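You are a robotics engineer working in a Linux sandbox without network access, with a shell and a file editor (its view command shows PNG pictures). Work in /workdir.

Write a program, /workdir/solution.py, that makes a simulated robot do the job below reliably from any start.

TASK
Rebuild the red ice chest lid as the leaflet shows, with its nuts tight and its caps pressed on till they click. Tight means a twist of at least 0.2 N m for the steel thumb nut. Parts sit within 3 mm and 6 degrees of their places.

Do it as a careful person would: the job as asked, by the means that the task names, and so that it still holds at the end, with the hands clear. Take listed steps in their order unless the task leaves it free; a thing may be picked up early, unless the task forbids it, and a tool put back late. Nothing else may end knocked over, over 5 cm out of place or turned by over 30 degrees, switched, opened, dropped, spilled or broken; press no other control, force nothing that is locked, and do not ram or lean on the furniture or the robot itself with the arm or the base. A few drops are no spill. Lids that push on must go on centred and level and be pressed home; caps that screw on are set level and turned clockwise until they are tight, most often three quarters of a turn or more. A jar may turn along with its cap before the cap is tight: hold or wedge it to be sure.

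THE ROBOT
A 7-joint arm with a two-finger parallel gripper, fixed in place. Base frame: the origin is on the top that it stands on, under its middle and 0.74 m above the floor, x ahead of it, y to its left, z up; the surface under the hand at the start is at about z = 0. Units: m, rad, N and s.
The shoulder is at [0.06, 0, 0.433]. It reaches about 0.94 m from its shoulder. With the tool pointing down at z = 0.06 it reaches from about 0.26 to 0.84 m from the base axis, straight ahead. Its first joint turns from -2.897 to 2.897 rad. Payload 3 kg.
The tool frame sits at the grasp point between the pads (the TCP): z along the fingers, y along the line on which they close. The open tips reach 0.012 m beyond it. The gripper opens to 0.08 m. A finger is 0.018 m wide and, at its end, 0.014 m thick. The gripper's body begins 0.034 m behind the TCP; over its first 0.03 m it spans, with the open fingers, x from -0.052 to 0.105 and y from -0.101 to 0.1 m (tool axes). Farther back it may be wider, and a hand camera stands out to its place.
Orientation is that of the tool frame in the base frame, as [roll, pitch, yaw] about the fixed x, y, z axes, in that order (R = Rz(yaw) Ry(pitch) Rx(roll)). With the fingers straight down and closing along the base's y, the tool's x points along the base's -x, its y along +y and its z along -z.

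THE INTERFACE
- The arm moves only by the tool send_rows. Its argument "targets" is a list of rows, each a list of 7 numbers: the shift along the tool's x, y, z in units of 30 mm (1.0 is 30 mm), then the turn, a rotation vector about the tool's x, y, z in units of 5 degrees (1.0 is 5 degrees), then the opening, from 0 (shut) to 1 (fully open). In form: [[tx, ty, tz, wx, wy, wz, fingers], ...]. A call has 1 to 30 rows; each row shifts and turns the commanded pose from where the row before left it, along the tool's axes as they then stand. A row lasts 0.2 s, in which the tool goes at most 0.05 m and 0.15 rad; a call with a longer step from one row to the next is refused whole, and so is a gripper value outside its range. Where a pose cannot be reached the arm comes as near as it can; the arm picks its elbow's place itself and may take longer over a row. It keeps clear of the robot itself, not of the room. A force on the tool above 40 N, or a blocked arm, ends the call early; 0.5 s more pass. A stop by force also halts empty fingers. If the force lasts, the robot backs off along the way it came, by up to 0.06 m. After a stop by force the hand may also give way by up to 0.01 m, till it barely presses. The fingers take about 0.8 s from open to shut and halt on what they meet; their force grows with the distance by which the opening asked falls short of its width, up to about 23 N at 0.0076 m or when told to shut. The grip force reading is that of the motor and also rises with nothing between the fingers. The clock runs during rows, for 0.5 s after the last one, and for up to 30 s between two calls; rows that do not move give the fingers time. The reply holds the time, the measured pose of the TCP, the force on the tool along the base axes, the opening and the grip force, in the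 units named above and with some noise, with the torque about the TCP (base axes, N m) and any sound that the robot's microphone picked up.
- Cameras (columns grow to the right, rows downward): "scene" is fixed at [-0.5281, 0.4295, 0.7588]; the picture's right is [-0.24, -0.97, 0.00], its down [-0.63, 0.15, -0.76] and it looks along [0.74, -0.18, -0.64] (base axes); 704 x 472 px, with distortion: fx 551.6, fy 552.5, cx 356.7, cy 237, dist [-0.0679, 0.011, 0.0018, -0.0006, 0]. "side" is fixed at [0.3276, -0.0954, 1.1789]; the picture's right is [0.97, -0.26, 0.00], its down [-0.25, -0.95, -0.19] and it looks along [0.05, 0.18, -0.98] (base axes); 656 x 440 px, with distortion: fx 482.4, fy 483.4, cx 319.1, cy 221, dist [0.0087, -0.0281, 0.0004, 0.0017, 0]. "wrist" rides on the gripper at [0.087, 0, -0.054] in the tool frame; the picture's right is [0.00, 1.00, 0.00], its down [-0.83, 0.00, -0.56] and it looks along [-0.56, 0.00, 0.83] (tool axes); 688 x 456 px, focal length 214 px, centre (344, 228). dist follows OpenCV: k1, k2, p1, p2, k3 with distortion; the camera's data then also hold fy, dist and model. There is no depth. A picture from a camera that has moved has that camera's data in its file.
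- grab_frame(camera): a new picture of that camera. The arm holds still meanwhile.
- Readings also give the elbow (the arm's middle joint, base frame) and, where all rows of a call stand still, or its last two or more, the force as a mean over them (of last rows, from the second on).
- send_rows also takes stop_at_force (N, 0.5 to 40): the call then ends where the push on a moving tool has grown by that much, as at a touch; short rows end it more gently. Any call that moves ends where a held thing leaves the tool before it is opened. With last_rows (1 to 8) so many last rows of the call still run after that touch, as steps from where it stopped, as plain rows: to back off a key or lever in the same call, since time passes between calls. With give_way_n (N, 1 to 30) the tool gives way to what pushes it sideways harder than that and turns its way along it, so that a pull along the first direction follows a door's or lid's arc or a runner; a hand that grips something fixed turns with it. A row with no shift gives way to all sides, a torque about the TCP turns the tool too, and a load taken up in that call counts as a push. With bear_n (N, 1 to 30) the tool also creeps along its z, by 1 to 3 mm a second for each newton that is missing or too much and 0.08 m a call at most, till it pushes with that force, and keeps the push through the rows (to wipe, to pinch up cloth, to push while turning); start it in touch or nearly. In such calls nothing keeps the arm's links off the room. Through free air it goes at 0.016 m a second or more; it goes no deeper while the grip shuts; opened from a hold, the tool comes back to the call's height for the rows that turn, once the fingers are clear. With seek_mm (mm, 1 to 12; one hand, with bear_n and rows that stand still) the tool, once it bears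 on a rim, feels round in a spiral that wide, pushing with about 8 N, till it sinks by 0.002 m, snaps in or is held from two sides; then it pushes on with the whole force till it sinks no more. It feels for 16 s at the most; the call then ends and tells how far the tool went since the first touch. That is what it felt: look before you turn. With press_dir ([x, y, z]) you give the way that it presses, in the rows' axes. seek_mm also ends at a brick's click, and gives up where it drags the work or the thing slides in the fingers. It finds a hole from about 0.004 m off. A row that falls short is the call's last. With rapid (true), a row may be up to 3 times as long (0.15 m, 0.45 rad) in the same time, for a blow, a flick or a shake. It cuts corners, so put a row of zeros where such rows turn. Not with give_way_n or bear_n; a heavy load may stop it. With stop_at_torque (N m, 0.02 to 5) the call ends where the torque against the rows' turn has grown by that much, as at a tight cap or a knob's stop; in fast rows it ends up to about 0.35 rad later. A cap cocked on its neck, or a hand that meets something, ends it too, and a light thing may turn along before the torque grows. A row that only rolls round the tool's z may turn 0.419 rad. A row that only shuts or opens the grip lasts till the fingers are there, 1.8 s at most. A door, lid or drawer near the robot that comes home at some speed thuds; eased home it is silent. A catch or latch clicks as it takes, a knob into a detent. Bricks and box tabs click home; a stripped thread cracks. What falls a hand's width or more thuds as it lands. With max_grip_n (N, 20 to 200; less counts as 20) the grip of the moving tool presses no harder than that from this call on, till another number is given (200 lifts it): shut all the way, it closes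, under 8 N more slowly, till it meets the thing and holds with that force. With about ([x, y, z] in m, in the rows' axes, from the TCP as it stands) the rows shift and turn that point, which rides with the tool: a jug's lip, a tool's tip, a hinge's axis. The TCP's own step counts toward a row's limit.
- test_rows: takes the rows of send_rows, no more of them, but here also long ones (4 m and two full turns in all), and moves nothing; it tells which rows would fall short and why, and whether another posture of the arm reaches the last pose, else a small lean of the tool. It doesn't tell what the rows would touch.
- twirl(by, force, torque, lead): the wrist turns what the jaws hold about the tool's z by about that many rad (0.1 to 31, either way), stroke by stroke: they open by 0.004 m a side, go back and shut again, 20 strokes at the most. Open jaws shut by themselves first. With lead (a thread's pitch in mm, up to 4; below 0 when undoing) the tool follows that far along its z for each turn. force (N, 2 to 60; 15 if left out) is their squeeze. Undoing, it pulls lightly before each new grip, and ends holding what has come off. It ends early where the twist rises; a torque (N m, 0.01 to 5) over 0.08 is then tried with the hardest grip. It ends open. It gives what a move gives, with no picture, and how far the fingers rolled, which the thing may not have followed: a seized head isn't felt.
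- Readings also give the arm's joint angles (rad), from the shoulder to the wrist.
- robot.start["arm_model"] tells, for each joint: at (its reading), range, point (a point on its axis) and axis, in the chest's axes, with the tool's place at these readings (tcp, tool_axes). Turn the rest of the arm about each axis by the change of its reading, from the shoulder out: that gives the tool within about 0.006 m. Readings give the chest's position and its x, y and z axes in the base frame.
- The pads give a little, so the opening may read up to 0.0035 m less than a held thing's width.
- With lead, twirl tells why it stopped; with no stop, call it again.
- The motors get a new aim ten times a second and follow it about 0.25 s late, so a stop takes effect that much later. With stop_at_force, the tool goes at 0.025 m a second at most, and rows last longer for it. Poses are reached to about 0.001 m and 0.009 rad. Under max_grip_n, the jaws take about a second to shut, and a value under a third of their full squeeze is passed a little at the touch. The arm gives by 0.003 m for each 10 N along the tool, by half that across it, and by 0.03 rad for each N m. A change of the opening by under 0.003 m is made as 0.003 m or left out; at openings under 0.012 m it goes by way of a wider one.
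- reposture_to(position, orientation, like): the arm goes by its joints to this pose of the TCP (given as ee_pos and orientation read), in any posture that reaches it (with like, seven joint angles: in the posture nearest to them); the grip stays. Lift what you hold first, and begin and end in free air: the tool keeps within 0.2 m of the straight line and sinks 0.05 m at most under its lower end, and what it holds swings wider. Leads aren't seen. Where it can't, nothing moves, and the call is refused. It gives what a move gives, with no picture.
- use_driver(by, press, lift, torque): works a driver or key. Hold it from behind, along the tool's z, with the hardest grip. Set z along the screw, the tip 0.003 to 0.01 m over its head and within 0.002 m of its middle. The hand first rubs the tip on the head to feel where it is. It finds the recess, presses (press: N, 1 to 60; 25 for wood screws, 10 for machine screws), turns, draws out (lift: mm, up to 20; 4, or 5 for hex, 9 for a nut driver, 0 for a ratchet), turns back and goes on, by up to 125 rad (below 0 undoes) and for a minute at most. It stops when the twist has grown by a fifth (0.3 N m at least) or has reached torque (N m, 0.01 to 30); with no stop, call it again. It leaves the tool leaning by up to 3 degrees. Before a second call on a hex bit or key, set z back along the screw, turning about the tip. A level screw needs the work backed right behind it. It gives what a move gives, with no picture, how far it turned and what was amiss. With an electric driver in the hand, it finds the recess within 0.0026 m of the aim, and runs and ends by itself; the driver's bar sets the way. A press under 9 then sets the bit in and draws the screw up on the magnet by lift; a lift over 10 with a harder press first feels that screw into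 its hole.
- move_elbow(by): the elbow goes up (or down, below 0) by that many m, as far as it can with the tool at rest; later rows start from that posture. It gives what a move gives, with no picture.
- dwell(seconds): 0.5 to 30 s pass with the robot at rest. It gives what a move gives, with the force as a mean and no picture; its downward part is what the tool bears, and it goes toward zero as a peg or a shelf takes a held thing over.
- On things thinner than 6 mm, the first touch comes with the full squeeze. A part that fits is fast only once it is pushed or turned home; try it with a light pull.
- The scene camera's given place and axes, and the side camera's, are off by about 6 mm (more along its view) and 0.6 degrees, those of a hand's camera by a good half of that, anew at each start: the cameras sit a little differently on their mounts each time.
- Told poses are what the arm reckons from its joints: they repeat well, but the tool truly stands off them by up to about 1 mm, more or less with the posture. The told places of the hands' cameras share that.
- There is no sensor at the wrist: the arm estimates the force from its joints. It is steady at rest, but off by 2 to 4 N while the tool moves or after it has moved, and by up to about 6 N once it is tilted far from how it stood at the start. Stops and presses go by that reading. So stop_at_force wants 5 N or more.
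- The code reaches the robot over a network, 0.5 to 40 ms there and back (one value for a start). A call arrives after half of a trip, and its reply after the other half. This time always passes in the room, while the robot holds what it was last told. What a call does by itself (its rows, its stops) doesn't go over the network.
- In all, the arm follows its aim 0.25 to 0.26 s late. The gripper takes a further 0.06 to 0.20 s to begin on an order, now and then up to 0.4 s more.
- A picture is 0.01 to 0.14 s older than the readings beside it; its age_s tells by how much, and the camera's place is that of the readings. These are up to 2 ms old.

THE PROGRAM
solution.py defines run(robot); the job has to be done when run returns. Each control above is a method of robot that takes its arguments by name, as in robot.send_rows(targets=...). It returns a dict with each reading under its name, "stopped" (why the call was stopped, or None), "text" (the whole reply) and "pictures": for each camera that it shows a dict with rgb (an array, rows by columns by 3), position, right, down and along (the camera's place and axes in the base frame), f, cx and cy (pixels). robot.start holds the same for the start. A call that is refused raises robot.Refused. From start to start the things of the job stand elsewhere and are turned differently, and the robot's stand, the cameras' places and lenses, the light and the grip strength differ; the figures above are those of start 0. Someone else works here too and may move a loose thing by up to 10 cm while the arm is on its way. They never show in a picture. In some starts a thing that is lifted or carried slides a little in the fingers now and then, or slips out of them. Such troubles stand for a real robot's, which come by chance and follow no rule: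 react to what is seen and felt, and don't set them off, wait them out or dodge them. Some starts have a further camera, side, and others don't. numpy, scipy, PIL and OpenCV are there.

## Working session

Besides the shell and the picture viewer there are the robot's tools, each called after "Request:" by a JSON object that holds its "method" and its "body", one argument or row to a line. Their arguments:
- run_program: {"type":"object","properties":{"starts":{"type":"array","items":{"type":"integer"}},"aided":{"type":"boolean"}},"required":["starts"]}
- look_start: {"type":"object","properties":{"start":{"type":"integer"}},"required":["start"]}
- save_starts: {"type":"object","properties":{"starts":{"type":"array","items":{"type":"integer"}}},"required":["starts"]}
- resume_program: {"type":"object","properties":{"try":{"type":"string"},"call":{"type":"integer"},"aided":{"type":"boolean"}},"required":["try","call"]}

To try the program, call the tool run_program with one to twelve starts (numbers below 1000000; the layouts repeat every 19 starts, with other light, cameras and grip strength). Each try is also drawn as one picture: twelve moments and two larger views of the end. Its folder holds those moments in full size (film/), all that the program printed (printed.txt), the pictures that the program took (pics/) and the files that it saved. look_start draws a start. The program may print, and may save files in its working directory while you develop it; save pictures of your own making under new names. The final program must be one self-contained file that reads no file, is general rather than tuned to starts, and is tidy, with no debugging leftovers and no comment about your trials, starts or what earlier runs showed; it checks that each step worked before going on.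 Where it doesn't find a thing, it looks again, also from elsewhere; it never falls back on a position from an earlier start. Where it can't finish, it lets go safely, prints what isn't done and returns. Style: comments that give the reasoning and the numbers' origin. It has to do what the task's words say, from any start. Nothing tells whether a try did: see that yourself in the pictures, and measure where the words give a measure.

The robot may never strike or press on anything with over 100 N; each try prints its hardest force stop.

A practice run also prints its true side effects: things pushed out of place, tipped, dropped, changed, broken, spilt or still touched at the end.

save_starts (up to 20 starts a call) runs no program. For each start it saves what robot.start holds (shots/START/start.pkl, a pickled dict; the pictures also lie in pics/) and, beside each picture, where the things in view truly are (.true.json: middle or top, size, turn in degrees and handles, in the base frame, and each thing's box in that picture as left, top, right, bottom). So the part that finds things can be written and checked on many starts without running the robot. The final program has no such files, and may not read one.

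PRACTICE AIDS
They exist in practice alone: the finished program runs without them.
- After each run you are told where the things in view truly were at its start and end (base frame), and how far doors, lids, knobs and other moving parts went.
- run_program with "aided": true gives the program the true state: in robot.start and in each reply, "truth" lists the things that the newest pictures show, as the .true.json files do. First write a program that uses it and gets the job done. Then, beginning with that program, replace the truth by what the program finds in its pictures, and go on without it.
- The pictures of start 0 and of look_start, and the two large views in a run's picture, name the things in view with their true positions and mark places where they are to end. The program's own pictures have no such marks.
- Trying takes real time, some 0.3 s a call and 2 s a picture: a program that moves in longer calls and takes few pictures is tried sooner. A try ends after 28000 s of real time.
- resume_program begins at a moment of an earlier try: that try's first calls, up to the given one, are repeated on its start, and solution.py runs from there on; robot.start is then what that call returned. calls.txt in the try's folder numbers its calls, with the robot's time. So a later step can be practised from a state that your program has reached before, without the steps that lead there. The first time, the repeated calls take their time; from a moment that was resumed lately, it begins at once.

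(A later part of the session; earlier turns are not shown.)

```bash
cd /workdir/dev/src; sed -n 1,260p 70_job.py
```

```text
# ---------------------------------------------------------------------------
# The leaflet's steps.
# ---------------------------------------------------------------------------

PITCH = 1 * MM      # of the studs' thread
THREAD = 5.7 * MM   # a nut that rests on its stud has this far to go


@dataclass
class Fit:
    """How a kind of part goes into its seat. Heights are in mm above the seat."""
    touch: float     # it first meets its pocket, stud or posts here,
    short: float     # is let go here,
    entered: float   # or here at the highest;
    face: float      # then the fingertips press on a face this high,
    fingers: float   # this far apart,
    force: float     # with this force (N)


FOAM_FIT, PLATE_FIT = Fit(18, 3.5, 9, 30.5, 20, 6), Fit(17, 0, 4, 8, 12, 8)
FITS = {"long foam": FOAM_FIT, "short foam": FOAM_FIT, "hinge": PLATE_FIT, "latch": PLATE_FIT,
        "nut": Fit(9, THREAD / MM, 8, 18, 12, 11), "liner": Fit(17, 0, 12, 31, 0, 10), "cap": Fit(13, 3, 8, 17, 0, 25)}


class Job:
    def __init__(self, robot):
        self.bench = Bench()
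        self.arm = Arm(robot, self.bench.obstacles)
        self.eyes = Eyes(self.arm, self.bench)
        self.hands = Hands(self.arm, self.bench, self.eyes)

    # -- planning --

    def placed(self, seat):
        """The part in its seat, in the base frame."""
        return seat.within(self.bench.shell)

    def plan_mount(self, seat, held_pose, grip):
        """The cheapest Way that brings a part, held like this, to where it is let go; or None."""
        pose, prices = self.placed(seat).pose @ shift(z=FITS[seat.kind].short * MM), 0.0
        places = [pose @ turn(z=yaw) for yaw in np.arange(0, 2 * np.pi - 0.01, PERIOD[seat.kind] or 15 * DEG)]
        if seat.kind == "nut":   # only an upright hand with 40 degrees of room can turn it
            if held_pose[2, 2] > -0.99:
                return None
            boxes, opening = self.bench.obstacles(), grip.width + 8 * MM
            postures, costs = self.arm.postures([[place @ inverse(held_pose)] for place in places], opening, boxes)
            rooms = [sum(self.arm.rolling_room(q, opening, boxes)) if np.isfinite(cost) else 0
                     for q, cost in zip(postures, costs)]
            prices = np.array([8 / min(room, 29) if room >= 4 else np.inf for room in rooms])
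        return self.hands.plan_place(places, Part(seat.kind, held_pose), grip, prices)

    def onward(self, seat):
        """For Hands.plan_pick: what it costs to get to a seat with a part in a grip."""
        known = {}

        def cost(grip):
            key = tuple((grip.held if PERIOD[seat.kind] else grip.held[:, 2:]).round(3).ravel())
            if key not in known:
                way = self.plan_mount(seat, grip.held, grip)
                known[key] = way.cost if way else Hands.REGRIP
            return known[key]
        return cost

    def hardship(self, shell):
        """The cost of the worst seat, were the shell in this pose."""
        bench, worst = self.bench, 0.0
        before = bench.shell, bench.mounted, bench.loose
        try:
            for count, seat in enumerate(STEPS):
                bench.shell, bench.mounted, bench.loose = shell, STEPS[:count], []
                onward, best = self.onward(seat), Hands.REGRIP
                for grip in sorted(grips_for(seat.kind), key=lambda grip: grip.price):
                    if best > max(worst, grip.price + 0.5) and grip.price < 3:
                        best = min(best, grip.price + onward(grip))
                note("hardship", seat.kind, round(best, 1))
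                worst = max(worst, best)
                if worst >= Hands.REGRIP:
                    break
        finally:
            bench.shell, bench.mounted, bench.loose = before
        return worst

    def onward_to(self, kind, places, prices=0.0):
        """For Hands.plan_pick: what it costs to set the whole shell or lid down in one of the places."""
        def cost(grip):
            way = self.hands.plan_place(places, Part(kind, grip.held), grip, prices)
            return way.cost if way else Hands.REGRIP
        return cost

    def choose_site(self):
        """A place for the shell where the hand gets at every seat, with the fewest parts in the way."""
        bench = self.bench
        places = self.hands.free_places("shell", np.arange(0, 360, 45) * DEG, bench.obstacles(*bench.loose), 0.02)
        work = carry(places, np.c_[np.vstack([STUDS, POSTS]), np.full(7, 0.1)])
        cramped = np.min([box.distance(work) for box in bench.furniture() + STAND], (0, 2))
        stretch = np.abs(np.linalg.norm(work[..., :2] - AXIS, axis=-1) - 0.5).max(1)
        brink = carry(inverse(bench.frame), work)[..., 1].min(1) - bench.bounds[1]
        spots = np.array([part.pose[:3, 3] for part in bench.loose])
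        sizes = np.array([part.shape.radius for part in bench.loose])
        blocking = np.array([Part("shell", place).box(0.015).distance(spots) < sizes for place in places])
        price = (blocking @ (1 + 20 * sizes) + 60 * np.maximum(0, 0.125 - cramped) + 60 * np.maximum(0, stretch - 0.18)
                 + 40 * np.maximum(0, 0.12 - brink) + np.linalg.norm(places[:, :2, 3] - bench.nest[:2, 3], axis=1))
        home = self.onward_to("lid", *self.landings())
        loose, bench.loose = bench.loose, []
        try:
            for place in places[np.argsort(price)[:20]]:
                moves = ((Part("shell", bench.nest), self.onward_to("shell", [place])), (Part("lid", place), home))
                reaches = (self.hands.plan_pick(*move) for move in moves)
                note("site", (inverse(bench.frame) @ place)[:2, 3], heading(inverse(bench.frame) @ place) / DEG)
                if all(reach and reach.way.cost < Hands.REGRIP for reach in reaches) and self.hardship(place) < 4:
                    return place
        finally:
            bench.loose = loose
        raise Trouble("there is no place where the arm can work on the shell")

    def plan_push(self, side):
        """The Way by which the shut fingers push the lid into its nest from a side, or None.

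        `side` is a unit vector in the nest's frame. The fingertips pass just over the 12 mm cleat,
        from 45 mm out to 2 mm beyond where the opposite cleat stops the lid.
        """
        bench, paths = self.bench, []
        inward, outward = np.arctan2(-side[1], -side[0]) / DEG, bench.nest[:3, :3] @ side
        for along, (yaw, tilt) in product((0, -20, 20), ((0, 30), (0, 15), (0, 0), (0, 43), (180, 0), (180, -15))):
            lead = TIP * abs(np.sin(tilt * DEG)) + FINGER * np.cos(tilt * DEG)
            x, y, _ = side * (SHELL_SIZE + lead - 3 * MM) / MM + np.cross(side, (0, 0, along))
            end = bench.nest @ Grip(x, y, 15, inward + yaw, 0, 0, tilt).pose
            paths.append([shift(*outward * 0.045 + (0, 0, Hands.LIFT)) @ end, shift(*outward * 0.045) @ end, end])
        boxes = bench.furniture() + [box for seat in STEPS for box in seat.within(bench.nest @ shift(z=0.016)).boxes()]
        postures, costs = self.arm.postures(paths, 0, boxes)
        costs += 100 * np.maximum(0, 12 * MM - self.arm.hand_gap(np.array(paths)[:, -1], 0, [], table=False))
        best = np.argmin(costs + np.arange(len(costs)) / 20)
        return Way(costs[best], np.array(paths[best]), postures[best]) if np.isfinite(costs[best]) else None

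    def landings(self):
        """Places, with prices, in which the lid rests on two cleats and can be pushed off them."""
        xs, ys = ([sign for sign in (-1, 1) if self.plan_push(sign * axis)] for axis in np.eye(3)[:2])
        offsets = np.array([(x * off, y * off, 9) for x, y, off in product(xs, ys, (8, 16, 26))]).reshape(-1, 3) * MM
        return [self.bench.nest @ shift(*offset) for offset in offsets], 10 * np.abs(offsets[:, 0])

    # -- fetching --

    def candidates(self, kind):
        """The likeliest parts of a kind; failing those, unchecked ones that may have been taken amiss."""
        bench = self.bench
        if kind in WHOLE:
            return [Part(kind, bench.shell, 1.0)]
        likely = sorted([part for part in bench.loose if part.merit > 0.25], key=lambda part: -part.merit)
        wanted = NEEDED[kind] - sum(part.kind == kind for part in bench.mounted)
        rivals = next(rivals for rivals in RIVALS if kind in rivals)
        return ([part for part in likely if part.kind == kind][:wanted]
                or [part for part in likely if part.kind in rivals and part.merit < 1])

    def plan_fetch(self, kind, onward):
        """For Hands.take: the cheapest Reach for a part of a kind; or None, after a step toward one."""
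        arm, hands, eyes = self.arm, self.hands, self.eyes
        if not self.candidates(kind):
            arm.set_fingers(WIDE)
            eyes.survey([])
        if not self.candidates(kind):   # it may have been knocked over, or lie on the lid
            eyes.hunt(Part(kind, self.bench.shell))
        if not (parts := self.candidates(kind)):
            raise Trouble(f"no {kind} was found")
        if parts[0].kind == kind:
            return hands.plan_any(parts, onward)
        if reach := hands.plan_any(parts):
            arm.travel(reach.way.poses[0], reach.way.posture)
            hands.inspect(reach.part, eyes.snap())
        return None

    def fetch(self, seat):
        """Get a part into the hand, in a grip that serves for its seat; gives the Way there."""
        hands = self.hands
        hands.clear(lambda part: part.awry)
        for _ in range(4):
            onward = self.onward(seat)
            hands.take(lambda: self.plan_fetch(seat.kind, onward))
            if not hands.grip.rough and (way := self.plan_mount(seat, self.bench.held.pose, hands.grip)):
                return way
            hands.put_aside(onward)
            for part in [part for part in self.bench.loose if part.awry and self.placed(seat).box(0.1).distance(part.middle) < 0]:
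                self.bench.discard(part)   # it may bar the seat only because it was seen amiss
            self.eyes.round_up()
        raise Trouble(f"the {seat.kind}'s seat is out of reach")

    # -- mounting --

    def line_up(self, seat, way):
        """Bring the held part over its seat, and give the correction that a last picture asks for."""
        bench, hands = self.bench, self.hands
        for again in (False, True):
            hands.bring(way)
            shell = bench.shell_in(self.eyes.snap(), self.placed(seat).pose[:3, 3])
            if shell is not None:
                return way, shell @ inverse(bench.shell)
            if again or seat.kind == "liner":   # it hides most of the shell, which was measured just before
                return way, np.eye(4)
            hands.carefully(hands.back_out())
            self.eyes.follow_shell()
            if not (way := self.plan_mount(seat, bench.held.pose, hands.grip)):
                raise Trouble(f"the {seat.kind}'s seat is out of reach")

    def insert(self, kind, goal):
        """Lower the held part into its seat; if it catches, push harder and then feel for the way in."""
        arm, hands, fit = self.arm, self.hands, FITS[kind]

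        def height():
            hands.carefully()
            note("down", (arm.pose[:3, 3] - goal[:3, 3]) / MM)
            return (arm.pose[2, 3] - goal[2, 3]) / MM

        above = min((fit.touch - fit.short + 4) * MM, arm.aim[2, 3] - goal[2, 3])
        hands.carefully(arm.move(shift(z=above) @ goal, step=0.015))
        end = goal if kind == "cap" or "foam" in kind else shift(z=-1.5 * MM) @ goal
        arm.move(end, step=0.003, stop_at_force=Hands.TOUCH)
        if height() > 1.5:
            arm.move(shift(z=2 * MM) @ arm.aim)
            arm.move(end, step=0.003, stop_at_force=10)
        for radius in (3, 6):
            if height() > 2:
                arm.call("send_rows", targets=[[0] * 6 + [arm.fingers / WIDE]] * 5, bear_n=10, seek_mm=radius,
                         press_dir=(-arm.pose[2, :3]).tolist())
                arm.aim = arm.pose
        # A round part that has gone 7 mm aside has slid down beside its stud or post.
        if not -6 < height() < fit.entered - fit.short or (not PERIOD[kind] and apart(arm.pose, goal) > 7 * MM):
            raise Trouble(f"the {kind} did not go into its seat")

    def press(self, part, snaps=-1):
        """Press on a part with the fingertips; gives how far it stands above its seat, in mm.

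        It is pressed harder once more if it stands high, or if no more than `snaps` have been heard.
        """
        arm, fit = self.arm, FITS[part.kind]
        top = carry(part.pose, [(0, 0, fit.face * MM)])[0]
        lowest = carry(arm.aim, [(-FINGER * np.clip(arm.aim[2, 0] / 0.1, -1, 1), 0, TIP)])[0]
        room = max(part.shape.height, fit.touch * MM) + (fit.entered + 3 - fit.face) * MM
        clear = shift(z=top[2] + room - lowest[2]) @ arm.aim
        # As near the middle of the face as the robot's stand allows.
        starts = np.array([shift(*(top - lowest)[:2] * share) @ clear for share in (1, 0.75, 0.5, 0.25, 0)])
        gaps = arm.hand_gap(shift(z=-room - 2 * MM) @ starts[:-1], fit.fingers * MM, [], table=False)
        start = starts[np.argmax(np.append(gaps > 3 * MM, True))]
        goal = shift(z=-room) @ start
        arm.move(clear)
        arm.set_fingers(fit.fingers * MM)
        arm.move(start)
        for force in (fit.force, 1.4 * fit.force):
            # The arm gives by 0.3 mm for each newton, so the rows have to aim that much deeper.
            arm.move(shift(z=-(0.4 * force - 0.4) * MM) @ goal, step=0.002, stop_at_force=force)
            height = (arm.pose[2, 3] - goal[2, 3]) / MM
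            note("pressed", (arm.pose[:3, 3] - goal[:3, 3]) / MM)
            if height < 1.8 and arm.snaps > snaps:
                break
        arm.move(start, clear)
        arm.set_fingers(self.hands.grip.width + 8 * MM)
        return height

    def turning_room(self, opening):
        """How far the hand can roll back and forth round a nut, 290 degrees in all at most."""
        arm, step, ends = self.arm, 10 * DEG, []
        for way, count in zip((-1, 1), arm.rolling_room(arm.joints, opening, self.bench.obstacles())):
```

```bash
cd /workdir/dev/src; sed -n 260,504p 70_job.py; cat 80_run.py; cat 30_shapes.py
```

```text
        for way, count in zip((-1, 1), arm.rolling_room(arm.joints, opening, self.bench.obstacles())):
            low, high = 0, count + 1   # the robot knows best where its own body stops it
            while high - low > 1:
                middle = count if high > count else (low + high) // 2
                low, high = (middle, high) if arm.can_roll(way * middle * step) else (low, middle)
            ends.append(way * low * step)
        excess = max(0, ends[1] - ends[0] - 290 * DEG)
        return ends[0] + excess / 2, ends[1] - excess / 2

    def shell_turned(self, stud):
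        """Whether a new picture shows the shell turned clockwise about a stud."""
        bench, view, pivot = self.bench, self.eyes.snap(), shift(*stud)
        for angle in np.arange(0, -22, -7) * DEG:
            fit = EdgeFit([view], bench.shell_edges, pivot @ turn(z=angle) @ inverse(pivot) @ bench.shell,
                          (2 * MM, 2 * MM, 0.5 * MM, 0, 0, 4 * DEG), bright=True, pivot=pivot)
            if fit.support > 0.7 and fit.count > 15:
                note("turned", round(fit.support, 2), fit.count, heading(inverse(bench.shell) @ fit.pose) / DEG)
                if heading(inverse(bench.shell) @ fit.pose) > -2.5 * DEG:
                    return False
                bench.shell = shift(z=-fit.pose[2, 3]) @ fit.pose
                return True
        note("turned?", round(fit.support, 2), fit.count)
        return False

    def screw_down(self, goal, way_left):
        """Turn a nut, which has `way_left` to its seat, stroke by stroke until it is tight.

        It seats after 5.7 to 7 turns, as the thread takes up to a turn to catch. From then on the
        fingers slip on it, at 0.3 to 0.5 N m, or a shell that stands free turns along, at about as
        much. Such a shell is therefore watched after every 10 degrees of the last turns.
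        """
        arm, hands, bench = self.arm, self.hands, self.bench
        opening, start = hands.grip.width + 8 * MM, arm.aim
        back, forth = self.turning_room(opening)
        note("room", back / DEG, forth / DEG)
        if forth - back < 25 * DEG:
            arm.vain.append(goal)
            raise Trouble("the hand has no room to turn the nut")
        hands.hold(None)
        free, nearly = apart(bench.shell, bench.nest) > 0.02, THREAD / PITCH - 0.3
        angle, turns, twists, tight = 0.0, (THREAD - way_left) / PITCH, 0, False

        def roll_to(target, sink=0.0, **options):
            nonlocal angle
            stopped = arm.roll(target - angle, sink, **options)
            if stopped:   # rows turn one way only, so the angle lies between the two ends
                low = min(angle, target) - 0.3
                target = low + (heading(inverse(start) @ arm.aim) - low) % (2 * np.pi)
            angle = target
            return stopped

        for _ in range(150):
            arm.set_fingers(opening)
            roll_to(back, arm.aim[2, 3] - goal[2, 3] + min(turns * PITCH, THREAD - 1 * MM))
            hands.shut("nut")
            if not hands.feels("nut", hands.grip):
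                bench.strays.append(Part("nut", shift(*arm.pose[:3, 3])))
                raise Trouble("the nut came off its stud")
            stopped = None
            while angle < forth - 1 * DEG and not (stopped or tight):
                before, step = angle, max(10 * DEG, (nearly - turns) * 2 * np.pi) if free else np.inf
                stopped = roll_to(min(forth, angle + step), stop_at_torque=0.3)
                turns += (angle - before) / (2 * np.pi)
                tight = free and (stopped or turns > nearly) and self.shell_turned(goal[:3, 3])
            # The joints' friction can pass for a twist in one stroke, and a weak grip may never show one.
            twists = twists + 1 if stopped else 0
            note("turns", round(turns, 2), twists)
            if tight or (turns > nearly + 1.6 and twists > 1) or turns > nearly + 3:
                break
        else:
            raise Trouble("the nut would not turn")
        arm.set_fingers(opening)
        roll_to(0.0)

    def is_seated(self, seat, views):
        """Whether the pictures show the part in its seat, to the task's 3 mm and 6 degrees."""
        bench, part = self.bench, self.placed(seat)
        deck = Box(SHELL_SIZE * (-1, -1, 0), SHELL_SIZE - (0, 0, 1 * MM), bench.shell)
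        fit = fit_part(views, part, 4 * MM, [deck])
        change = inverse(part.pose) @ fit.pose
        note("verify", seat.kind, round(fit.support, 2), fit.count, change[:2, 3] / MM, heading(change) / DEG)
        return fit.support > 0.45 and fit.count > 15 and apart(fit.pose, part.pose) < 3 * MM and abs(heading(change)) < 6 * DEG

    def confirm(self, seat):
        """Count a part as mounted if pictures show it so. Nuts and caps have been felt and heard."""
        bench, eyes = self.bench, self.eyes
        bench.mounted.append(seat)
        self.arm.set_fingers(WIDE)
        views = self.persist(eyes.follow_shell, 2)
        spot = self.placed(seat).middle
        if PERIOD[seat.kind] and not (self.is_seated(seat, views)
                                      or self.is_seated(seat, eyes.look_round(spot, spot[None], (0.12, 0.12)))):
            bench.mounted.remove(seat)
            bench.strays.append(self.placed(seat))
            raise Trouble(f"the {seat.kind} does not show in its seat")
        eyes.portraits = views

    def install(self, seat, way):
        arm, hands, snaps = self.arm, self.hands, self.arm.snaps
        way, change = self.line_up(seat, way)
        goal, part = change @ way.poses[-1], self.placed(seat).within(change)
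        self.insert(seat.kind, goal)
        part.pose[:2, 3] += (arm.pose[:2, 3] - goal[:2, 3]) * (apart(arm.pose, goal) > 1.5 * MM)
        if seat.kind == "nut":
            start = arm.aim
            self.screw_down(goal, THREAD)
            if 1.8 < (height := self.press(part)) < 8:
                arm.move(start)
                self.screw_down(goal, min(height * MM, THREAD))
                height = self.press(part)
        else:
            hands.let_go()
            height = self.press(part, snaps if seat.kind == "cap" else -1)
        hands.back_out()
        if not (arm.snaps > snaps or abs(height) < 1.8 if seat.kind == "cap" else abs(height) < 3):
            self.bench.strays.append(part)
            raise Trouble(f"the {seat.kind} stands {height:.0f} mm off its seat")

    def fell_into(self, seat):
        """Whether a part that was found after some trouble lies in the seat after all."""
        pose = self.placed(seat).pose
        for part in self.bench.loose if PERIOD[seat.kind] else ():
            if part.kind == seat.kind and min(differ(part.pose @ turn(z=k * PERIOD[seat.kind]), pose) for k in (0, 1)) < 7 * MM:
                self.bench.loose.remove(part)
                return True
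        return False

    # -- moving the whole --

    def move_whole(self, kind, places, prices=0.0):
        """Carry the shell or the lid to the handiest of the places; gives that place."""
        hands = self.hands
        hands.take(lambda: self.plan_fetch(kind, self.onward_to(kind, places, prices)))
        way = hands.plan_place(places, self.bench.held, hands.grip, prices)
        if way is None:
            raise Trouble(f"the {kind}'s place is out of reach")
        hands.set_down(way, Part(kind, places[way.choice]))
        return places[way.choice]

    def push_home(self, landing):
        """Push the lid off the two cleats that it has landed on, and see that it lies in its nest."""
        arm, hands, bench = self.arm, self.hands, self.bench
        offset = (inverse(bench.nest) @ landing)[:3, 3]
        arm.set_fingers(0)
        for axis in (1, 0):
            way = self.plan_push(np.sign(offset) * np.eye(3)[axis])
            if way is None:
                raise Trouble("the lid cannot be pushed into its nest")
            arm.travel(way.poses[0], way.posture)
            hands.way_out = list(way.poses[-2::-1])
            if arm.move(way.poses[1], stop_at_force=10):
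                raise Trouble("the fingers did not get down beside the lid")
            arm.move(way.poses[2], step=0.004, stop_at_force=18)
            hands.back_out()
        arm.set_fingers(WIDE)
        views = self.eyes.look_round((*bench.nest[:2, 3], DECK), carry(bench.nest, RIM[::4, 0]), (0.17, 0.17))
        fit = EdgeFit(views, bench.shell_edges, bench.nest, (2.5 * MM, 2.5 * MM, 0, 0, 0, 1 * DEG), bright=True)
        note("home", round(fit.support, 2), fit.count, fit.change * fit.spread / MM)
        if fit.support < 0.48 or differ(fit.pose, bench.nest) > 4 * MM:   # a lid left on a cleat gets 0.36 at most
            raise Trouble("the lid does not lie in its nest")
        bench.shell = bench.nest

    # -- the job as a whole --

    def recover(self, trouble):
        """Get the hand free and empty, and look for whatever has gone astray."""
        arm, hands, bench, eyes = self.arm, self.hands, self.bench, self.eyes
        if held := bench.held:
            hands.shut(held.kind)
            if not hands.feels(held.kind, hands.grip):
                hands.hold(None)
                fallen = held.within(arm.pose)
                if held.kind in WHOLE:
                    bench.shell = level(*fallen.pose[:2, 3], heading(fallen.pose))
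                else:
                    bench.strays.append(fallen)
        hands.back_out()
        if bench.held:
            hands.carefully()
            seat = next((seat for seat in STEPS if seat.kind == held.kind and seat not in bench.mounted), None)
            hands.put_aside(self.onward(seat) if seat else lambda grip: 0.0)
        arm.set_fingers(WIDE)
        eyes.round_up()
        if isinstance(trouble, Missing):
            eyes.search(trouble.place)
        if held:
            eyes.follow_shell()

    def persist(self, step, tries=10):
        """Do a step, and after any trouble tidy up and try again."""
        trouble = None
        for _ in range(tries):
            try:
                if trouble:
                    self.recover(trouble)
                return step()
            except Trouble as caught:
                trouble = caught
                say(f"{trouble}; trying again")
        raise trouble

    def mount(self, seat):
        def step():
            if seat not in self.bench.mounted:
                if not self.fell_into(seat):
                    self.install(seat, self.fetch(seat))
                self.confirm(seat)
        self.persist(step)

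    def vacate(self, area):
        """Move all parts off an area."""
        def inside(part):
            return part.awry or area.distance(part.spheres[:, :3]).min() < 4 * MM
        self.hands.clear(inside)

    def endangered(self):
        """The small parts that the hand could hardly get at once the lid has grown."""
        bench = self.bench
        near = [part for part in bench.loose if not PERIOD[part.kind] and apart(part.pose, bench.shell) < 0.25]
        bench.mounted = STEPS
        reaches = [self.hands.plan_pick(part, ignoring=bench.loose) for part in near]
        bench.mounted = []
        return [part for part, reach in zip(near, reaches) if reach is None or reach.way.cost > 3]

    def rebuild(self):
        """Follow the leaflet. Where the robot's stand overhangs the nest, the work is done beside it."""
        bench, hands, eyes = self.bench, self.hands, self.eyes
        eyes.survey(eyes.find_shell())
        eyes.portraits = self.persist(eyes.follow_shell)
        bench.reserved.append(Part("lid", bench.nest).box(0.04))
        cramped = self.hardship(bench.nest) >= Hands.REGRIP
        if cramped:
            site = self.choose_site()
            area = Part("lid", site).box(0.015)
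            bench.reserved.append(area)
            self.persist(lambda: self.vacate(area))
            self.persist(lambda: self.move_whole("shell", [site]))
            eyes.portraits = self.persist(eyes.follow_shell)
        self.persist(lambda: hands.clear(self.endangered().__contains__))
        for seat in STEPS:
            self.mount(seat)
        if cramped:
            landing = self.persist(lambda: self.move_whole("lid", *self.landings()))
            self.persist(lambda: self.push_home(landing), 4)

    def finish(self):
        """Leave the hand empty, open and well clear of the work."""
        arm, hands, bench = self.arm, self.hands, self.bench
        hands.back_out()
        if bench.held and hands.feels(bench.held.kind, hands.grip):
            with suppress(Trouble):
                hands.put_aside()
        if bench.held and hands.feels(bench.held.kind, hands.grip):   # with no free spot, onto whatever is below
            above = arm.aim
            arm.move(shift(z=-above[2, 3] + TIP) @ above, step=0.005, stop_at_force=Hands.TOUCH)
            hands.let_go()
            arm.move(above)
        hands.hold(None)
        arm.set_fingers(WIDE)
        if bench.shell is not None:
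            poses = self.eyes.aims((*bench.shell[:2, 3], DECK), (0.32,))
            self.eyes.look(poses, np.maximum(poses[:, 2, 3] - 0.18, 0))

    def undone(self):
        left = [seat.kind for seat in STEPS if seat not in self.bench.mounted]
        if self.bench.shell is not None and apart(self.bench.shell, self.bench.nest) > 0.01:
            left.append("the lid back in its nest")
        return left


def run(robot):
    job = Job(robot)
    try:
        job.rebuild()
    except Trouble as trouble:
        print(f"Stopped, because {trouble}. Not done: {', '.join(job.undone()) or 'the last check'}.")
    else:
        print("The lid is rebuilt.")
    try:
        job.finish()
    except Trouble as trouble:
        print(f"The hand could not withdraw: {trouble}.")
# ---------------------------------------------------------------------------
# The things of the job. Sizes are measured in the hand camera's pictures.
# ---------------------------------------------------------------------------

def oblong(left, right, near, far):
    return np.array([(left, near), (right, near), (right, far), (left, far)], float)


def centred(width, length, x=0.0):
    return oblong(x - width / 2, x + width / 2, -length / 2, length / 2)


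def circle(radius, x=0.0, y=0.0, sides=24):
    """A polygon whose sides touch the circle."""
    angles = np.arange(sides) * 2 * np.pi / sides
    return np.c_[np.cos(angles), np.sin(angles)] * radius / np.cos(np.pi / sides) + (x, y)


def along_outline(outline, z, spacing, corner=0.0):
    """Rows of (point, tangent, outward normal) along a counter-clockwise outline, and their sides."""
    rows, sides = [], []
    for side, (a, b) in enumerate(zip(outline, np.roll(outline, -1, 0))):
        length, (tx, ty) = np.linalg.norm(b - a) - 2 * corner, unit(b - a)
        count = max(1, round(length / spacing))
        for place in corner + (np.arange(count) + 0.5) / count * length:
            rows.append([(a[0] + tx * place, a[1] + ty * place, z), (tx, ty, 0), (ty, -tx, 0)])
            sides.append(side)
    return np.array(rows), np.array(sides)


class Solid:
    """A convex outline drawn out from z = low to z = high in a frame."""

    def __init__(self, outline, low, high, frame=np.eye(4), spacing=2 * MM):
        count, up = len(outline), np.array([0, 0, 1.0])
        way = unit(np.roll(outline, -1, 0) - outline)
        normals = np.vstack([np.c_[way[:, 1], -way[:, 0], np.zeros(count)], -up, up])
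        offsets = np.r_[(normals[:count, :2] * outline).sum(1), -low, high]
        rows, faces, creases = [], [], []
        for z, lid in ((low, count), (high, count + 1)):
            rim, sides = along_outline(outline, z, spacing)
            rows += list(rim)
            faces += [(side, lid) for side in sides]
            creases += [True] * len(rim)
        # Upright edges count only where they bound the picture: a drum has no others.
        steps = max(1, round((high - low) / spacing))
        for side, z in product(range(count), low + (np.arange(steps) + 0.5) / steps * (high - low)):
            before = (side - 1) % count
            rows.append([(*outline[side], z), up, unit(normals[side] + normals[before])])
            faces.append((before, side))
            creases.append(False)
        self.rows, self.faces, self.creases = np.array(rows) @ frame[:3, :3].T, np.array(faces), np.array(creases)
        self.rows[:, 0] += frame[:3, 3]
        self.normals = normals @ frame[:3, :3].T
        self.offsets = offsets + self.normals @ frame[:3, 3]
        self.corners = carry(frame, [(*corner, z) for corner in outline for z in (low, high)])

    def box(self, pose=np.eye(4), pad=0.0):
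        return Box(self.corners.min(0), self.corners.max(0), pose, pad)

    def edges(self, eye):
        facing = (self.normals @ eye > self.offsets)[self.faces].sum(1)
        return self.rows[(facing == 1) | ((facing == 2) & self.creases)]

    def covers(self, eye, points):
        """Whether each point lies in this solid, or behind it as seen from the eye."""
        inside = self.offsets + 0.1 * MM - points @ self.normals.T
        rate = (eye - points) @ self.normals.T
        reach = inside / np.where(np.abs(rate) < 1e-12, 1e-12, rate)
        return np.where(rate < 0, reach, 0).max(1).clip(0) < np.where(rate >= 0, reach, 1).min(1)


class Cushion(Solid):
    """A block whose edges are rounded off. Only its outline in a picture is sharp."""

    def __init__(self, width, length, height, rounding=3.6 * MM):
        super().__init__(centred(width, length), 0, height, spacing=3 * MM)
        self.rounding = rounding
        inner = np.array([width, length, height]) / 2 - rounding
        off_corners = (np.abs((self.rows[:, 0] - (0, 0, height / 2)) * self.rows[:, 1]) < inner).all(1)
        self.rows, self.faces = self.rows[off_corners], self.faces[off_corners]
        self.rows[:, 2] = self.normals[self.faces].sum(1)
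        self.rows[:, 0] -= rounding * self.rows[:, 2]

    def edges(self, eye):
        inner_faces = self.normals @ eye > self.offsets - self.rounding
        rows = self.rows[inner_faces[self.faces].sum(1) == 1]
        outward = unit(np.cross(rows[:, 1], rows[:, 0] - eye))
        rows[:, 2] = outward * np.sign((outward * rows[:, 2]).sum(1, keepdims=True))
        rows[:, 0] += self.rounding * rows[:, 2]
        return rows


class Shape:
    """Solids, and marks such as holes on their faces. The origin is on the underside."""

    def __init__(self, solids, marks=()):
        self.solids = solids
        self.marks = np.concatenate([np.empty((0, 3, 3)), *marks])
        self.corners = np.vstack([solid.corners for solid in solids])
        self.middle = (self.corners.min(0) + self.corners.max(0)) / 2
        self.radius, self.height = np.linalg.norm(self.corners[:, :2], axis=1).max(), self.corners[:, 2].max()

    def edges(self, eye):
        """Rows of (point, tangent, outward normal) for all that shows from the eye."""
        rows = []
        for own, shown in [(None, self.marks)] + [(solid, solid.edges(eye)) for solid in self.solids]:
            for solid in self.solids:
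                if solid is not own:
                    shown = shown[~solid.covers(eye, shown[:, 0])]
            rows.append(shown)
        return np.concatenate(rows)

    @cached_property
    def spheres(self):
        """Rows of (x, y, z, radius) that line the underside and each solid's edges, 16 mm apart at most."""
        rows = []
        for box in (solid.box() for solid in self.solids):
            inner = np.maximum(box.half - 3.5 * MM, 0)
            centres = lattice(*[np.linspace(-half, half, 1 + int(np.ceil(half / 0.008))) for half in inner])
            on_edge, centres = (np.abs(centres) == inner).sum(1) > 1, carry(box.frame, centres)
            rows += [(*centre, 4 * MM) for centre in centres[on_edge | (centres[:, 2] < 5 * MM)]]
        return np.array(sorted(rows, key=lambda row: (row[0] // 0.04, row[1])))


def holes(length, *circles):
    """Both mouths of holes (radius, x, y) that run up from the underside, just off the faces."""
    return [along_outline(circle(*(np.array(hole) * MM), sides=12), z * MM, 1)[0]
            for hole, z in product(circles, (-0.2, length + 0.2))]


def block(left, right, near, far, low, high, spacing=2):
    return Solid(oblong(left, right, near, far) * MM, low * MM, high * MM, spacing=spacing * MM)


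def drum(radius, low, high, frame=np.eye(4)):
    return Solid(circle(radius * MM), low * MM, high * MM, frame)


# The shell's frame: on the table under its middle, x along it and y toward its hinge side.
DECK = 26 * MM
POCKET_FLOOR = 8 * MM
STUD_TOP = 43 * MM
POCKETS = [(-88.5 * MM, 92 * MM), (-29.5 * MM, 66 * MM), (29.5 * MM, 66 * MM), (88.5 * MM, 92 * MM)]  # x, length
POCKET_WIDTH = 43 * MM
STUDS = np.array([(-85, 77), (85, 77), (0, -77)]) * MM
POSTS = lattice((-129, 129), (-32, 32)) * MM
RIM = along_outline(centred(292 * MM, 192 * MM), DECK, 6 * MM, corner=15 * MM)[0]
POCKET_RIMS = [along_outline(centred(POCKET_WIDTH, length, x), DECK, 6 * MM, corner=4 * MM)[0] * [[1], [1], [-1]]
               for x, length in POCKETS]
SHELL_SIZE = np.array([148 * MM, 98 * MM, DECK])

KNUCKLE = shift(0, 25 * MM, 6 * MM) @ turn(y=np.pi / 2)
MOUNTING_HOLES = holes(8, (3.85, 0, 0), (2.9, -18, 0), (2.9, 18, 0))
SHAPES = {
    "long foam": Shape([Cushion(41.4 * MM, 90.4 * MM, 30.5 * MM)]),
    "short foam": Shape([Cushion(41.4 * MM, 64.4 * MM, 30.5 * MM)]),
    "hinge": Shape([block(-25, 25, -13, 20, 0, 8), drum(6, -25, -11.5, KNUCKLE), drum(6, 11.5, 25, KNUCKLE)],
                   MOUNTING_HOLES),
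    "latch": Shape([block(-26, 26, -24, 13, 0, 8), block(-12.5, 12.5, -29, -24, 0, 10),
                    block(-12.5, 12.5, -35, -24, 10, 15)], MOUNTING_HOLES),
    "nut": Shape([drum(12.1, 8, 18), drum(8, 0, 8)], holes(18, (3.2, 0, 0))),
    "liner": Shape([block(-141, 141, -47, 47, 0, 4, 6), block(-115.5, 115.5, -52.7, 52.7, 0, 14.6, 6),
                    block(-35, 35, -8.7, 8.7, 14.6, 31, 4)], holes(4, *[(3.8, *post / MM) for post in POSTS])),
    "cap": Shape([drum(8.75, 0, 17)]),
    # For carrying: the bare shell, built round its two middle pockets, and the finished lid.
    "shell": Shape([block(-148, 148, 33, 98, 0, 26), block(-148, 148, -98, -33, 0, 26), block(-8, 8, -33, 33, 0, 26),
                    block(-148, -51, -33, 33, 0, 26), block(51, 148, -33, 33, 0, 26)]
                   + [block(x - 3, x + 3, y - 3, y + 3, 26, 43) for x, y in np.vstack([STUDS, POSTS]) / MM]),
    "lid": Shape([block(-148, 148, -98, 98, 0, 26), block(-141, 141, -53, 53, 26, 41), block(-35, 35, -8.7, 8.7, 41, 57),
                  block(-110, 110, 64, 108, 26, 38), block(-26, 26, -112, -64, 26, 41)]
                 + [block(x - 12, x + 12, y - 12, y + 12, 34, 52) for x, y in STUDS / MM]
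                 + [block(x - 9, x + 9, y - 9, y + 9, 30, 47) for x, y in POSTS / MM]),
}
WHOLE = ("shell", "lid")
NEEDED = {"long foam": 2, "short foam": 2, "hinge": 2, "latch": 1, "nut": 3, "liner": 1, "cap": 4}
# Kinds that may be taken for each other from afar, the large ones first.
RIVALS = (("liner",), ("long foam", "short foam"), ("hinge", "latch"), ("nut", "cap"))
# The turn after which a part looks the same.
PERIOD = {"long foam": np.pi, "short foam": np.pi, "hinge": 2 * np.pi, "latch": 2 * np.pi, "liner": np.pi,
          "nut": 0, "cap": 0, "shell": 2 * np.pi, "lid": 2 * np.pi}
# The heights at which a part shows its footprint. Steel sides mirror the wood: only tops count.
LEVELS = {"long foam": (0.003, 0.029), "short foam": (0.003, 0.029), "hinge": (0.002, 0.008), "latch": (0.008,),
          "liner": (0.001, 0.014), "nut": (0.018,), "cap": (0.004, 0.017)}


@dataclass(eq=False)
class Part:
    kind: str
    pose: np.ndarray
    merit: float = 0.0   # how well it matched its pattern from afar; 1 once it was checked from close by

    @property
    def shape(self):
        return SHAPES[self.kind]

    @property
    def middle(self):
        return carry(self.pose, [self.shape.middle])[0]

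    @property
    def awry(self):
        """Whether it lies otherwise than flat on the table."""
        return self.kind not in WHOLE and (self.pose[2, 2] < 0.999 or self.pose[2, 3] > 1 * MM)

    @property
    def spheres(self):
        return np.c_[carry(self.pose, self.shape.spheres[:, :3]), self.shape.spheres[:, 3]]

    def box(self, pad=0.0):
        return Box(self.shape.corners.min(0), self.shape.corners.max(0), self.pose, pad)

    def boxes(self, pad=0.0):
        return [solid.box(self.pose, pad) for solid in self.shape.solids]

    def within(self, frame):
        """The same part, given that its pose is one in this frame."""
        return Part(self.kind, frame @ self.pose, self.merit)


# The leaflet's order, with each part's seat in the shell's frame. The nuts sit on the 8 mm plates
# of hinges and latch, the caps on the liner's 4 mm flanges.
STEPS = ([Part("long foam" if length > 0.08 else "short foam", shift(x, 0, POCKET_FLOOR)) for x, length in POCKETS]
         + [Part(kind, shift(*stud, DECK)) for kind, stud in zip(("hinge", "hinge", "latch"), STUDS)]
         + [Part("nut", shift(*stud, DECK + 8 * MM)) for stud in STUDS]
         + [Part("liner", shift(z=DECK))]
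         + [Part("cap", shift(*post, DECK + 4 * MM)) for post in POSTS])
```

```bash
cd /workdir; cat dev/replay.py dev/data.py dev/tail_log.py dev/tail_run.py; for s in 107 98; do grep -n "#" runs/025_start$s/log.txt | grep -E "listed|trying|reached|Stopped" | cut -c1-900 | head -8; done
```

```text
"""A Job in the state that a run had at one of its troubles."""
from t_dry import *
from data import Run
def job_at(name,k,layout):
    R=Run(name); s=R.d['end'] if k is None else R.d['troubles'][k]
    r=Fake(layout); job=Job(r); b,a=job.bench,job.arm
    b.frame,b.nest,b.shell,b.leaflet,b.bounds=(s[x] for x in ('frame','nest','shell','leaflet','bounds'))
    b.wood=np.unpackbits(s['wood']).reshape(len(b.LINE),-1).astype(bool)
    b.loose=[Part(*p) for p in s['loose']]; b.mounted=[STEPS[i] for i in s['mounted']]
    a.reading=dict(s['reading'],text='',stopped=None); a.aim=r.aim=a.pose; r.q=a.joints; r.op=a.opening
    if s['held']: job.hands.hold(Part(*s['held'],1.0))
    print(s.get('why'),'bounds',b.bounds); return job,R
import sys,pickle,glob,time; sys.path.insert(0,'/workdir/dev')
from sol import *
from cam import save,load
np.set_printoptions(suppress=True,precision=2,linewidth=170)
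KIND={'long foam block':'long foam','short foam block':'short foam','lid liner':'liner','hinge leaf':'hinge','latch catch':'latch','steel thumb nut':'nut','press cap':'cap'}
def survey(run):
    d=pickle.load(open(run+'/survey.pkl','rb')); V=[]; T={}
    for p,tr,op,pose in d['log']:
        lens=Camera(p); lens.pose=d['lens']; V.append(View(p,d['mount'],past_hand(lens,op),0))
        for t in tr or []: T[(t['name'],tuple(np.round(t['centre'],2)))]=t
    d['views']=V; d['truth']=list(T.values())
    b=Bench(); b.settle(d['shell'],V,np.log(d['deck'][0]/d['deck'][1])); d['bench']=b
    return d
def tool_pose(r):
    T=shift(*r['ee_pos']); T[:3,:3]=Rotation.from_euler('xyz',r['orientation']).as_matrix(); return T
class Run:
    def __init__(s,name):
        s.dir='/workdir/runs/'+name; s.name=name; s.d=pickle.load(open(s.dir+'/state.pkl','rb')); s.pics=s.d['pics']
        s.files=sorted(glob.glob(s.dir+'/pics/*_wrist.png'),key=lambda f:int(f.split('/')[-1].split('_')[0]))[1:]
        s.mount=s.d['mount']; s.deck=s.d['deck']
    def view(s,k,held=()):
        p=load(s.files[k]); lens=Camera(p); lens.pose=s.d['lens']
        return View(p,s.mount,past_hand(lens,s.pics[k]['reading']['opening']),0)
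    def tool(s,k): return tool_pose(s.pics[k]['reading'])
    def truth(s,k): return [t for t in s.pics[k]['truth'] or [] if t['name'] in KIND]
def true_pose(t):
    kind=KIND[t['name']]; b=Part(kind,np.eye(4)).box()
    return shift(*t['centre'][:2],t['foot_top_z'][0])@turn(z=t['yaw']*DEG)@shift(-b.frame[0,3],-b.frame[1,3],0)
class Logged:
    """Development only."""
    PLAIN = ("t", "ee_pos", "orientation", "force", "mean force", "ft_torque", "opening", "gripper_force", "joint angles", "elbow", "chest position", "chest axes", "joints allow a turn about the tool's z of")
    def __init__(self, robot):
        self.r = robot; self.start = robot.start; self.Refused = robot.Refused; self.n = 0
        self.f = open("log.txt", "w"); self.pics = []; self.last = robot.start; self.truth = robot.start.get("truth")
        global say, LOG, note
        np.set_printoptions(suppress=True, precision=2, linewidth=200)
        note = lambda *w: self.note('#', *w)
        LOG = self
        def say(*w):
            print(*w); self.note("## ", *w)
    def note(self, *w):
        print(*w, file=self.f, flush=True)
    def __getattr__(self, name):
        def call(**k):
            self.n += 1
            if self.last.get("t", 0) > 2500: raise SystemError("development time cap")
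            short = {a: (np.round(np.sum(b, 0)[:6] * [30, 30, 30, 5, 5, 5], 1).tolist() + [round(b[-1][6] * 80, 1), len(b)] if a == "targets" else np.round(b, 3).tolist() if isinstance(b, (list, float)) else b) for a, b in k.items() if a not in ("like", "orientation")}
            try:
                r = getattr(self.r, name)(**k)
            except self.Refused as e:
                self.note(self.n, name, k if name == "reposture_to" else short, "REFUSED", e); raise
            if name == "grab_frame":
                self.truth = r.get("truth"); self.note(self.n, name, "pic", len(self.pics))
                self.pics.append(dict(n=self.n, truth=self.truth, reading={a: self.last[a] for a in ("ee_pos", "orientation", "opening")}, held=(lambda h: h and (h.kind, h.pose))(self.__dict__.get("job") and self.job.bench.held), shell=self.__dict__.get("job") and self.job.bench.shell))
            elif "ee_pos" in r:
                self.last = r
                extra = " | ".join(l for l in r["text"].split("\n") if l and l.split(":")[0] not in self.PLAIN)
                self.note(self.n, f"t{r['t']:.0f}", name, *short.values(), "->", r["ee_pos"], "F", r.get("mean force", r["force"]), "T", r["ft_torque"], "op", r["opening"], r["gripper_force"], *(["q", np.round(r["joint angles"], 2).tolist()] if name == "reposture_to" else []), "<<" + extra + ">>" if extra else "")
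            else:
                self.note(self.n, name, *short.values(), r["text"][:200])
            job = self.__dict__.get("job")
            if job and job.bench.held and r.get("truth") and "ee_pos" in r:
                held = job.bench.held
                T = shift(*r["ee_pos"]); T[:3, :3] = Rotation.from_euler("xyz", r["orientation"]).as_matrix()
                c = (T @ held.box().frame)[:3, 3]
                ts = [t for t in r["truth"] if held.kind.split()[0] in t["name"]]
                if ts:
                    t = min(ts, key=lambda t: np.linalg.norm(t["centre"] - c))
                    self.note("   inhand", (T[:3, :3].T @ (t["centre"] - c) / MM).round(1), "yaw", round(wrap(t["yaw"] * DEG - heading(T @ held.pose), np.pi) / DEG, 1), "tilt", t["tilt"])
            return r
        return call


_run, _init, _mount, _recover = run, Job.__init__, Job.mount, Job.recover
def run(robot):
    import pickle, time, traceback
    robot = Logged(robot)
    troubles = []
    def dump(job):
        b = job.bench
        return dict(n=robot.n, pic=len(robot.pics), frame=b.frame, nest=b.nest, shell=b.shell, leaflet=b.leaflet, wood=np.packbits(b.wood), bounds=b.bounds,
                    loose=[(p.kind, p.pose.copy(), p.merit) for p in b.loose], mounted=[STEPS.index(p) for p in b.mounted],
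                    held=b.held and (b.held.kind, b.held.pose), strays=[(p.kind, p.pose) for p in b.strays],
                    reading={a: job.arm.reading[a] for a in ("ee_pos", "orientation", "opening", "joint angles")})
    def init(self, r):
        _init(self, r); robot.job = self
    def recover(self, trouble):
        troubles.append(dict(dump(self), why=str(trouble)))
        _recover(self, trouble)
    def mount(self, seat):
        note("=====", seat.kind, "cpu", round(time.process_time()))
        _mount(self, seat)
        for t in robot.truth or []:
            c = carry(inverse(self.placed(seat).pose), [t["centre"]])[0]
            if np.linalg.norm(c) < 0.03 and seat.kind.split()[0] in t["name"]: note("TRUTH", t["name"], c / MM, t["yaw"], t["tilt"], t["foot_top_z"])
    _pick = Hands.pick
    def pick(self, reach):
        g = reach.grip
        note("pick", reach.part.kind, "at", (inverse(self.bench.frame) @ reach.part.pose)[:3, 3] / MM, "cost", round(float(reach.way.cost), 1), "price", round(float(g.price), 1), "lean", round(np.arccos(-reach.way.poses[-1][2, 2]) / DEG), "rough" * g.rough, "awry" * bool(reach.part.awry))
        return _pick(self, reach)
    Job.__init__, Job.mount, Job.recover, Hands.pick = init, mount, recover, pick
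    try:
        _run(robot)
    except Exception:
        note(traceback.format_exc()); raise
    finally:
        job = robot.job
        pickle.dump(dict(pics=robot.pics, mount=job.eyes.mount, shell=job.bench.shell, deck=job.eyes.deck_colour, lens=job.eyes.lens.pose, troubles=troubles, end=dump(job)), open("state.pkl", "wb"))
44:# listed [('liner', [-0.084, 0.332], 0.71), ('long foam', [0.546, 0.467], 0.87), ('short foam', [0.139, 0.428], 0.85), ('short foam', [0.329, 0.419], 0.85), ('long foam', [0.229, 0.432], 0.82), ('latch', [0.49, 0.341], 0.76), ('hinge', [0.648, 0.316], 0.74), ('hinge', [0.429, 0.174], 0.69), ('nut', [0.637, 0.406], 0.8), ('nut', [0.402, 0.004], 0.79), ('nut', [0.429, 0.404], 0.72), ('cap', [0.44, 0.234], 0.68), ('cap', [0.507, 0.179], 0.65), ('cap', [0.569, 0.343], 0.62), ('cap', [-0.155, 0.383], 0.55), ('nut', [0.181, 0.122], 0.43)]
66:# no nut can be reached
1053:##  the cap is not where it was seen; trying again
1062:# listed []
1063:##  no nut can be reached; trying again
1073:# listed [('cap', [0.179, 0.12], 0.18)]
1096:# listed [('cap', [0.179, 0.122], 0.17), ('cap', [-0.151, 0.383], 0.29)]
1106:##  the fingers closed to 0 mm on the cap; trying again
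52:# listed [('liner', [-0.283, 0.201], 0.72), ('short foam', [-0.207, 0.419], 0.88), ('long foam', [0.361, 0.506], 0.87), ('short foam', [0.159, 0.445], 0.87), ('long foam', [0.051, 0.435], 0.82), ('hinge', [0.341, 0.244], 0.8), ('latch', [0.257, 0.255], 0.79), ('hinge', [0.465, 0.202], 0.69), ('nut', [0.317, 0.396], 0.84), ('cap', [0.279, 0.479], 0.81), ('nut', [0.253, 0.351], 0.8), ('cap', [0.355, 0.166], 0.7), ('cap', [0.303, 0.071], 0.55), ('cap', [-0.351, 0.378], 0.45)]
940:# listed [('liner', [-0.283, 0.201], 0.76), ('cap', [0.371, -0.004], 0.8), ('cap', [0.374, -0.064], 0.73), ('cap', [0.187, 0.359], 0.7), ('cap', [0.279, 0.479], 0.61), ('cap', [-0.351, 0.382], 0.5)]
960:##  the cap is not where it was seen; trying again
969:# listed []
1006:# listed [('liner', [-0.283, 0.201], 0.77), ('cap', [0.371, -0.004], 0.8), ('cap', [0.374, -0.064], 0.73), ('cap', [0.187, 0.357], 0.71), ('cap', [0.279, 0.479], 0.59), ('cap', [-0.351, 0.382], 0.25)]
1062:# listed [('liner', [-0.283, 0.201], 0.77), ('cap', [0.371, -0.004], 0.78), ('cap', [0.374, -0.064], 0.74), ('cap', [0.187, 0.359], 0.69), ('cap', [0.279, 0.479], 0.61), ('cap', [-0.351, 0.382], 0.25)]
1118:# listed [('liner', [-0.283, 0.201], 0.77), ('cap', [0.371, -0.004], 0.79), ('cap', [0.372, -0.064], 0.73), ('cap', [0.187, 0.357], 0.71), ('cap', [0.279, 0.477], 0.61), ('cap', [-0.353, 0.382], 0.24)]
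1170:# listed [('liner', [-0.283, 0.201], 0.78), ('cap', [0.371, -0.004], 0.8), ('cap', [0.374, -0.064], 0.73), ('cap', [0.187, 0.357], 0.68), ('cap', [0.279, 0.479], 0.63), ('cap', [-0.351, 0.38], 0.25)]
```

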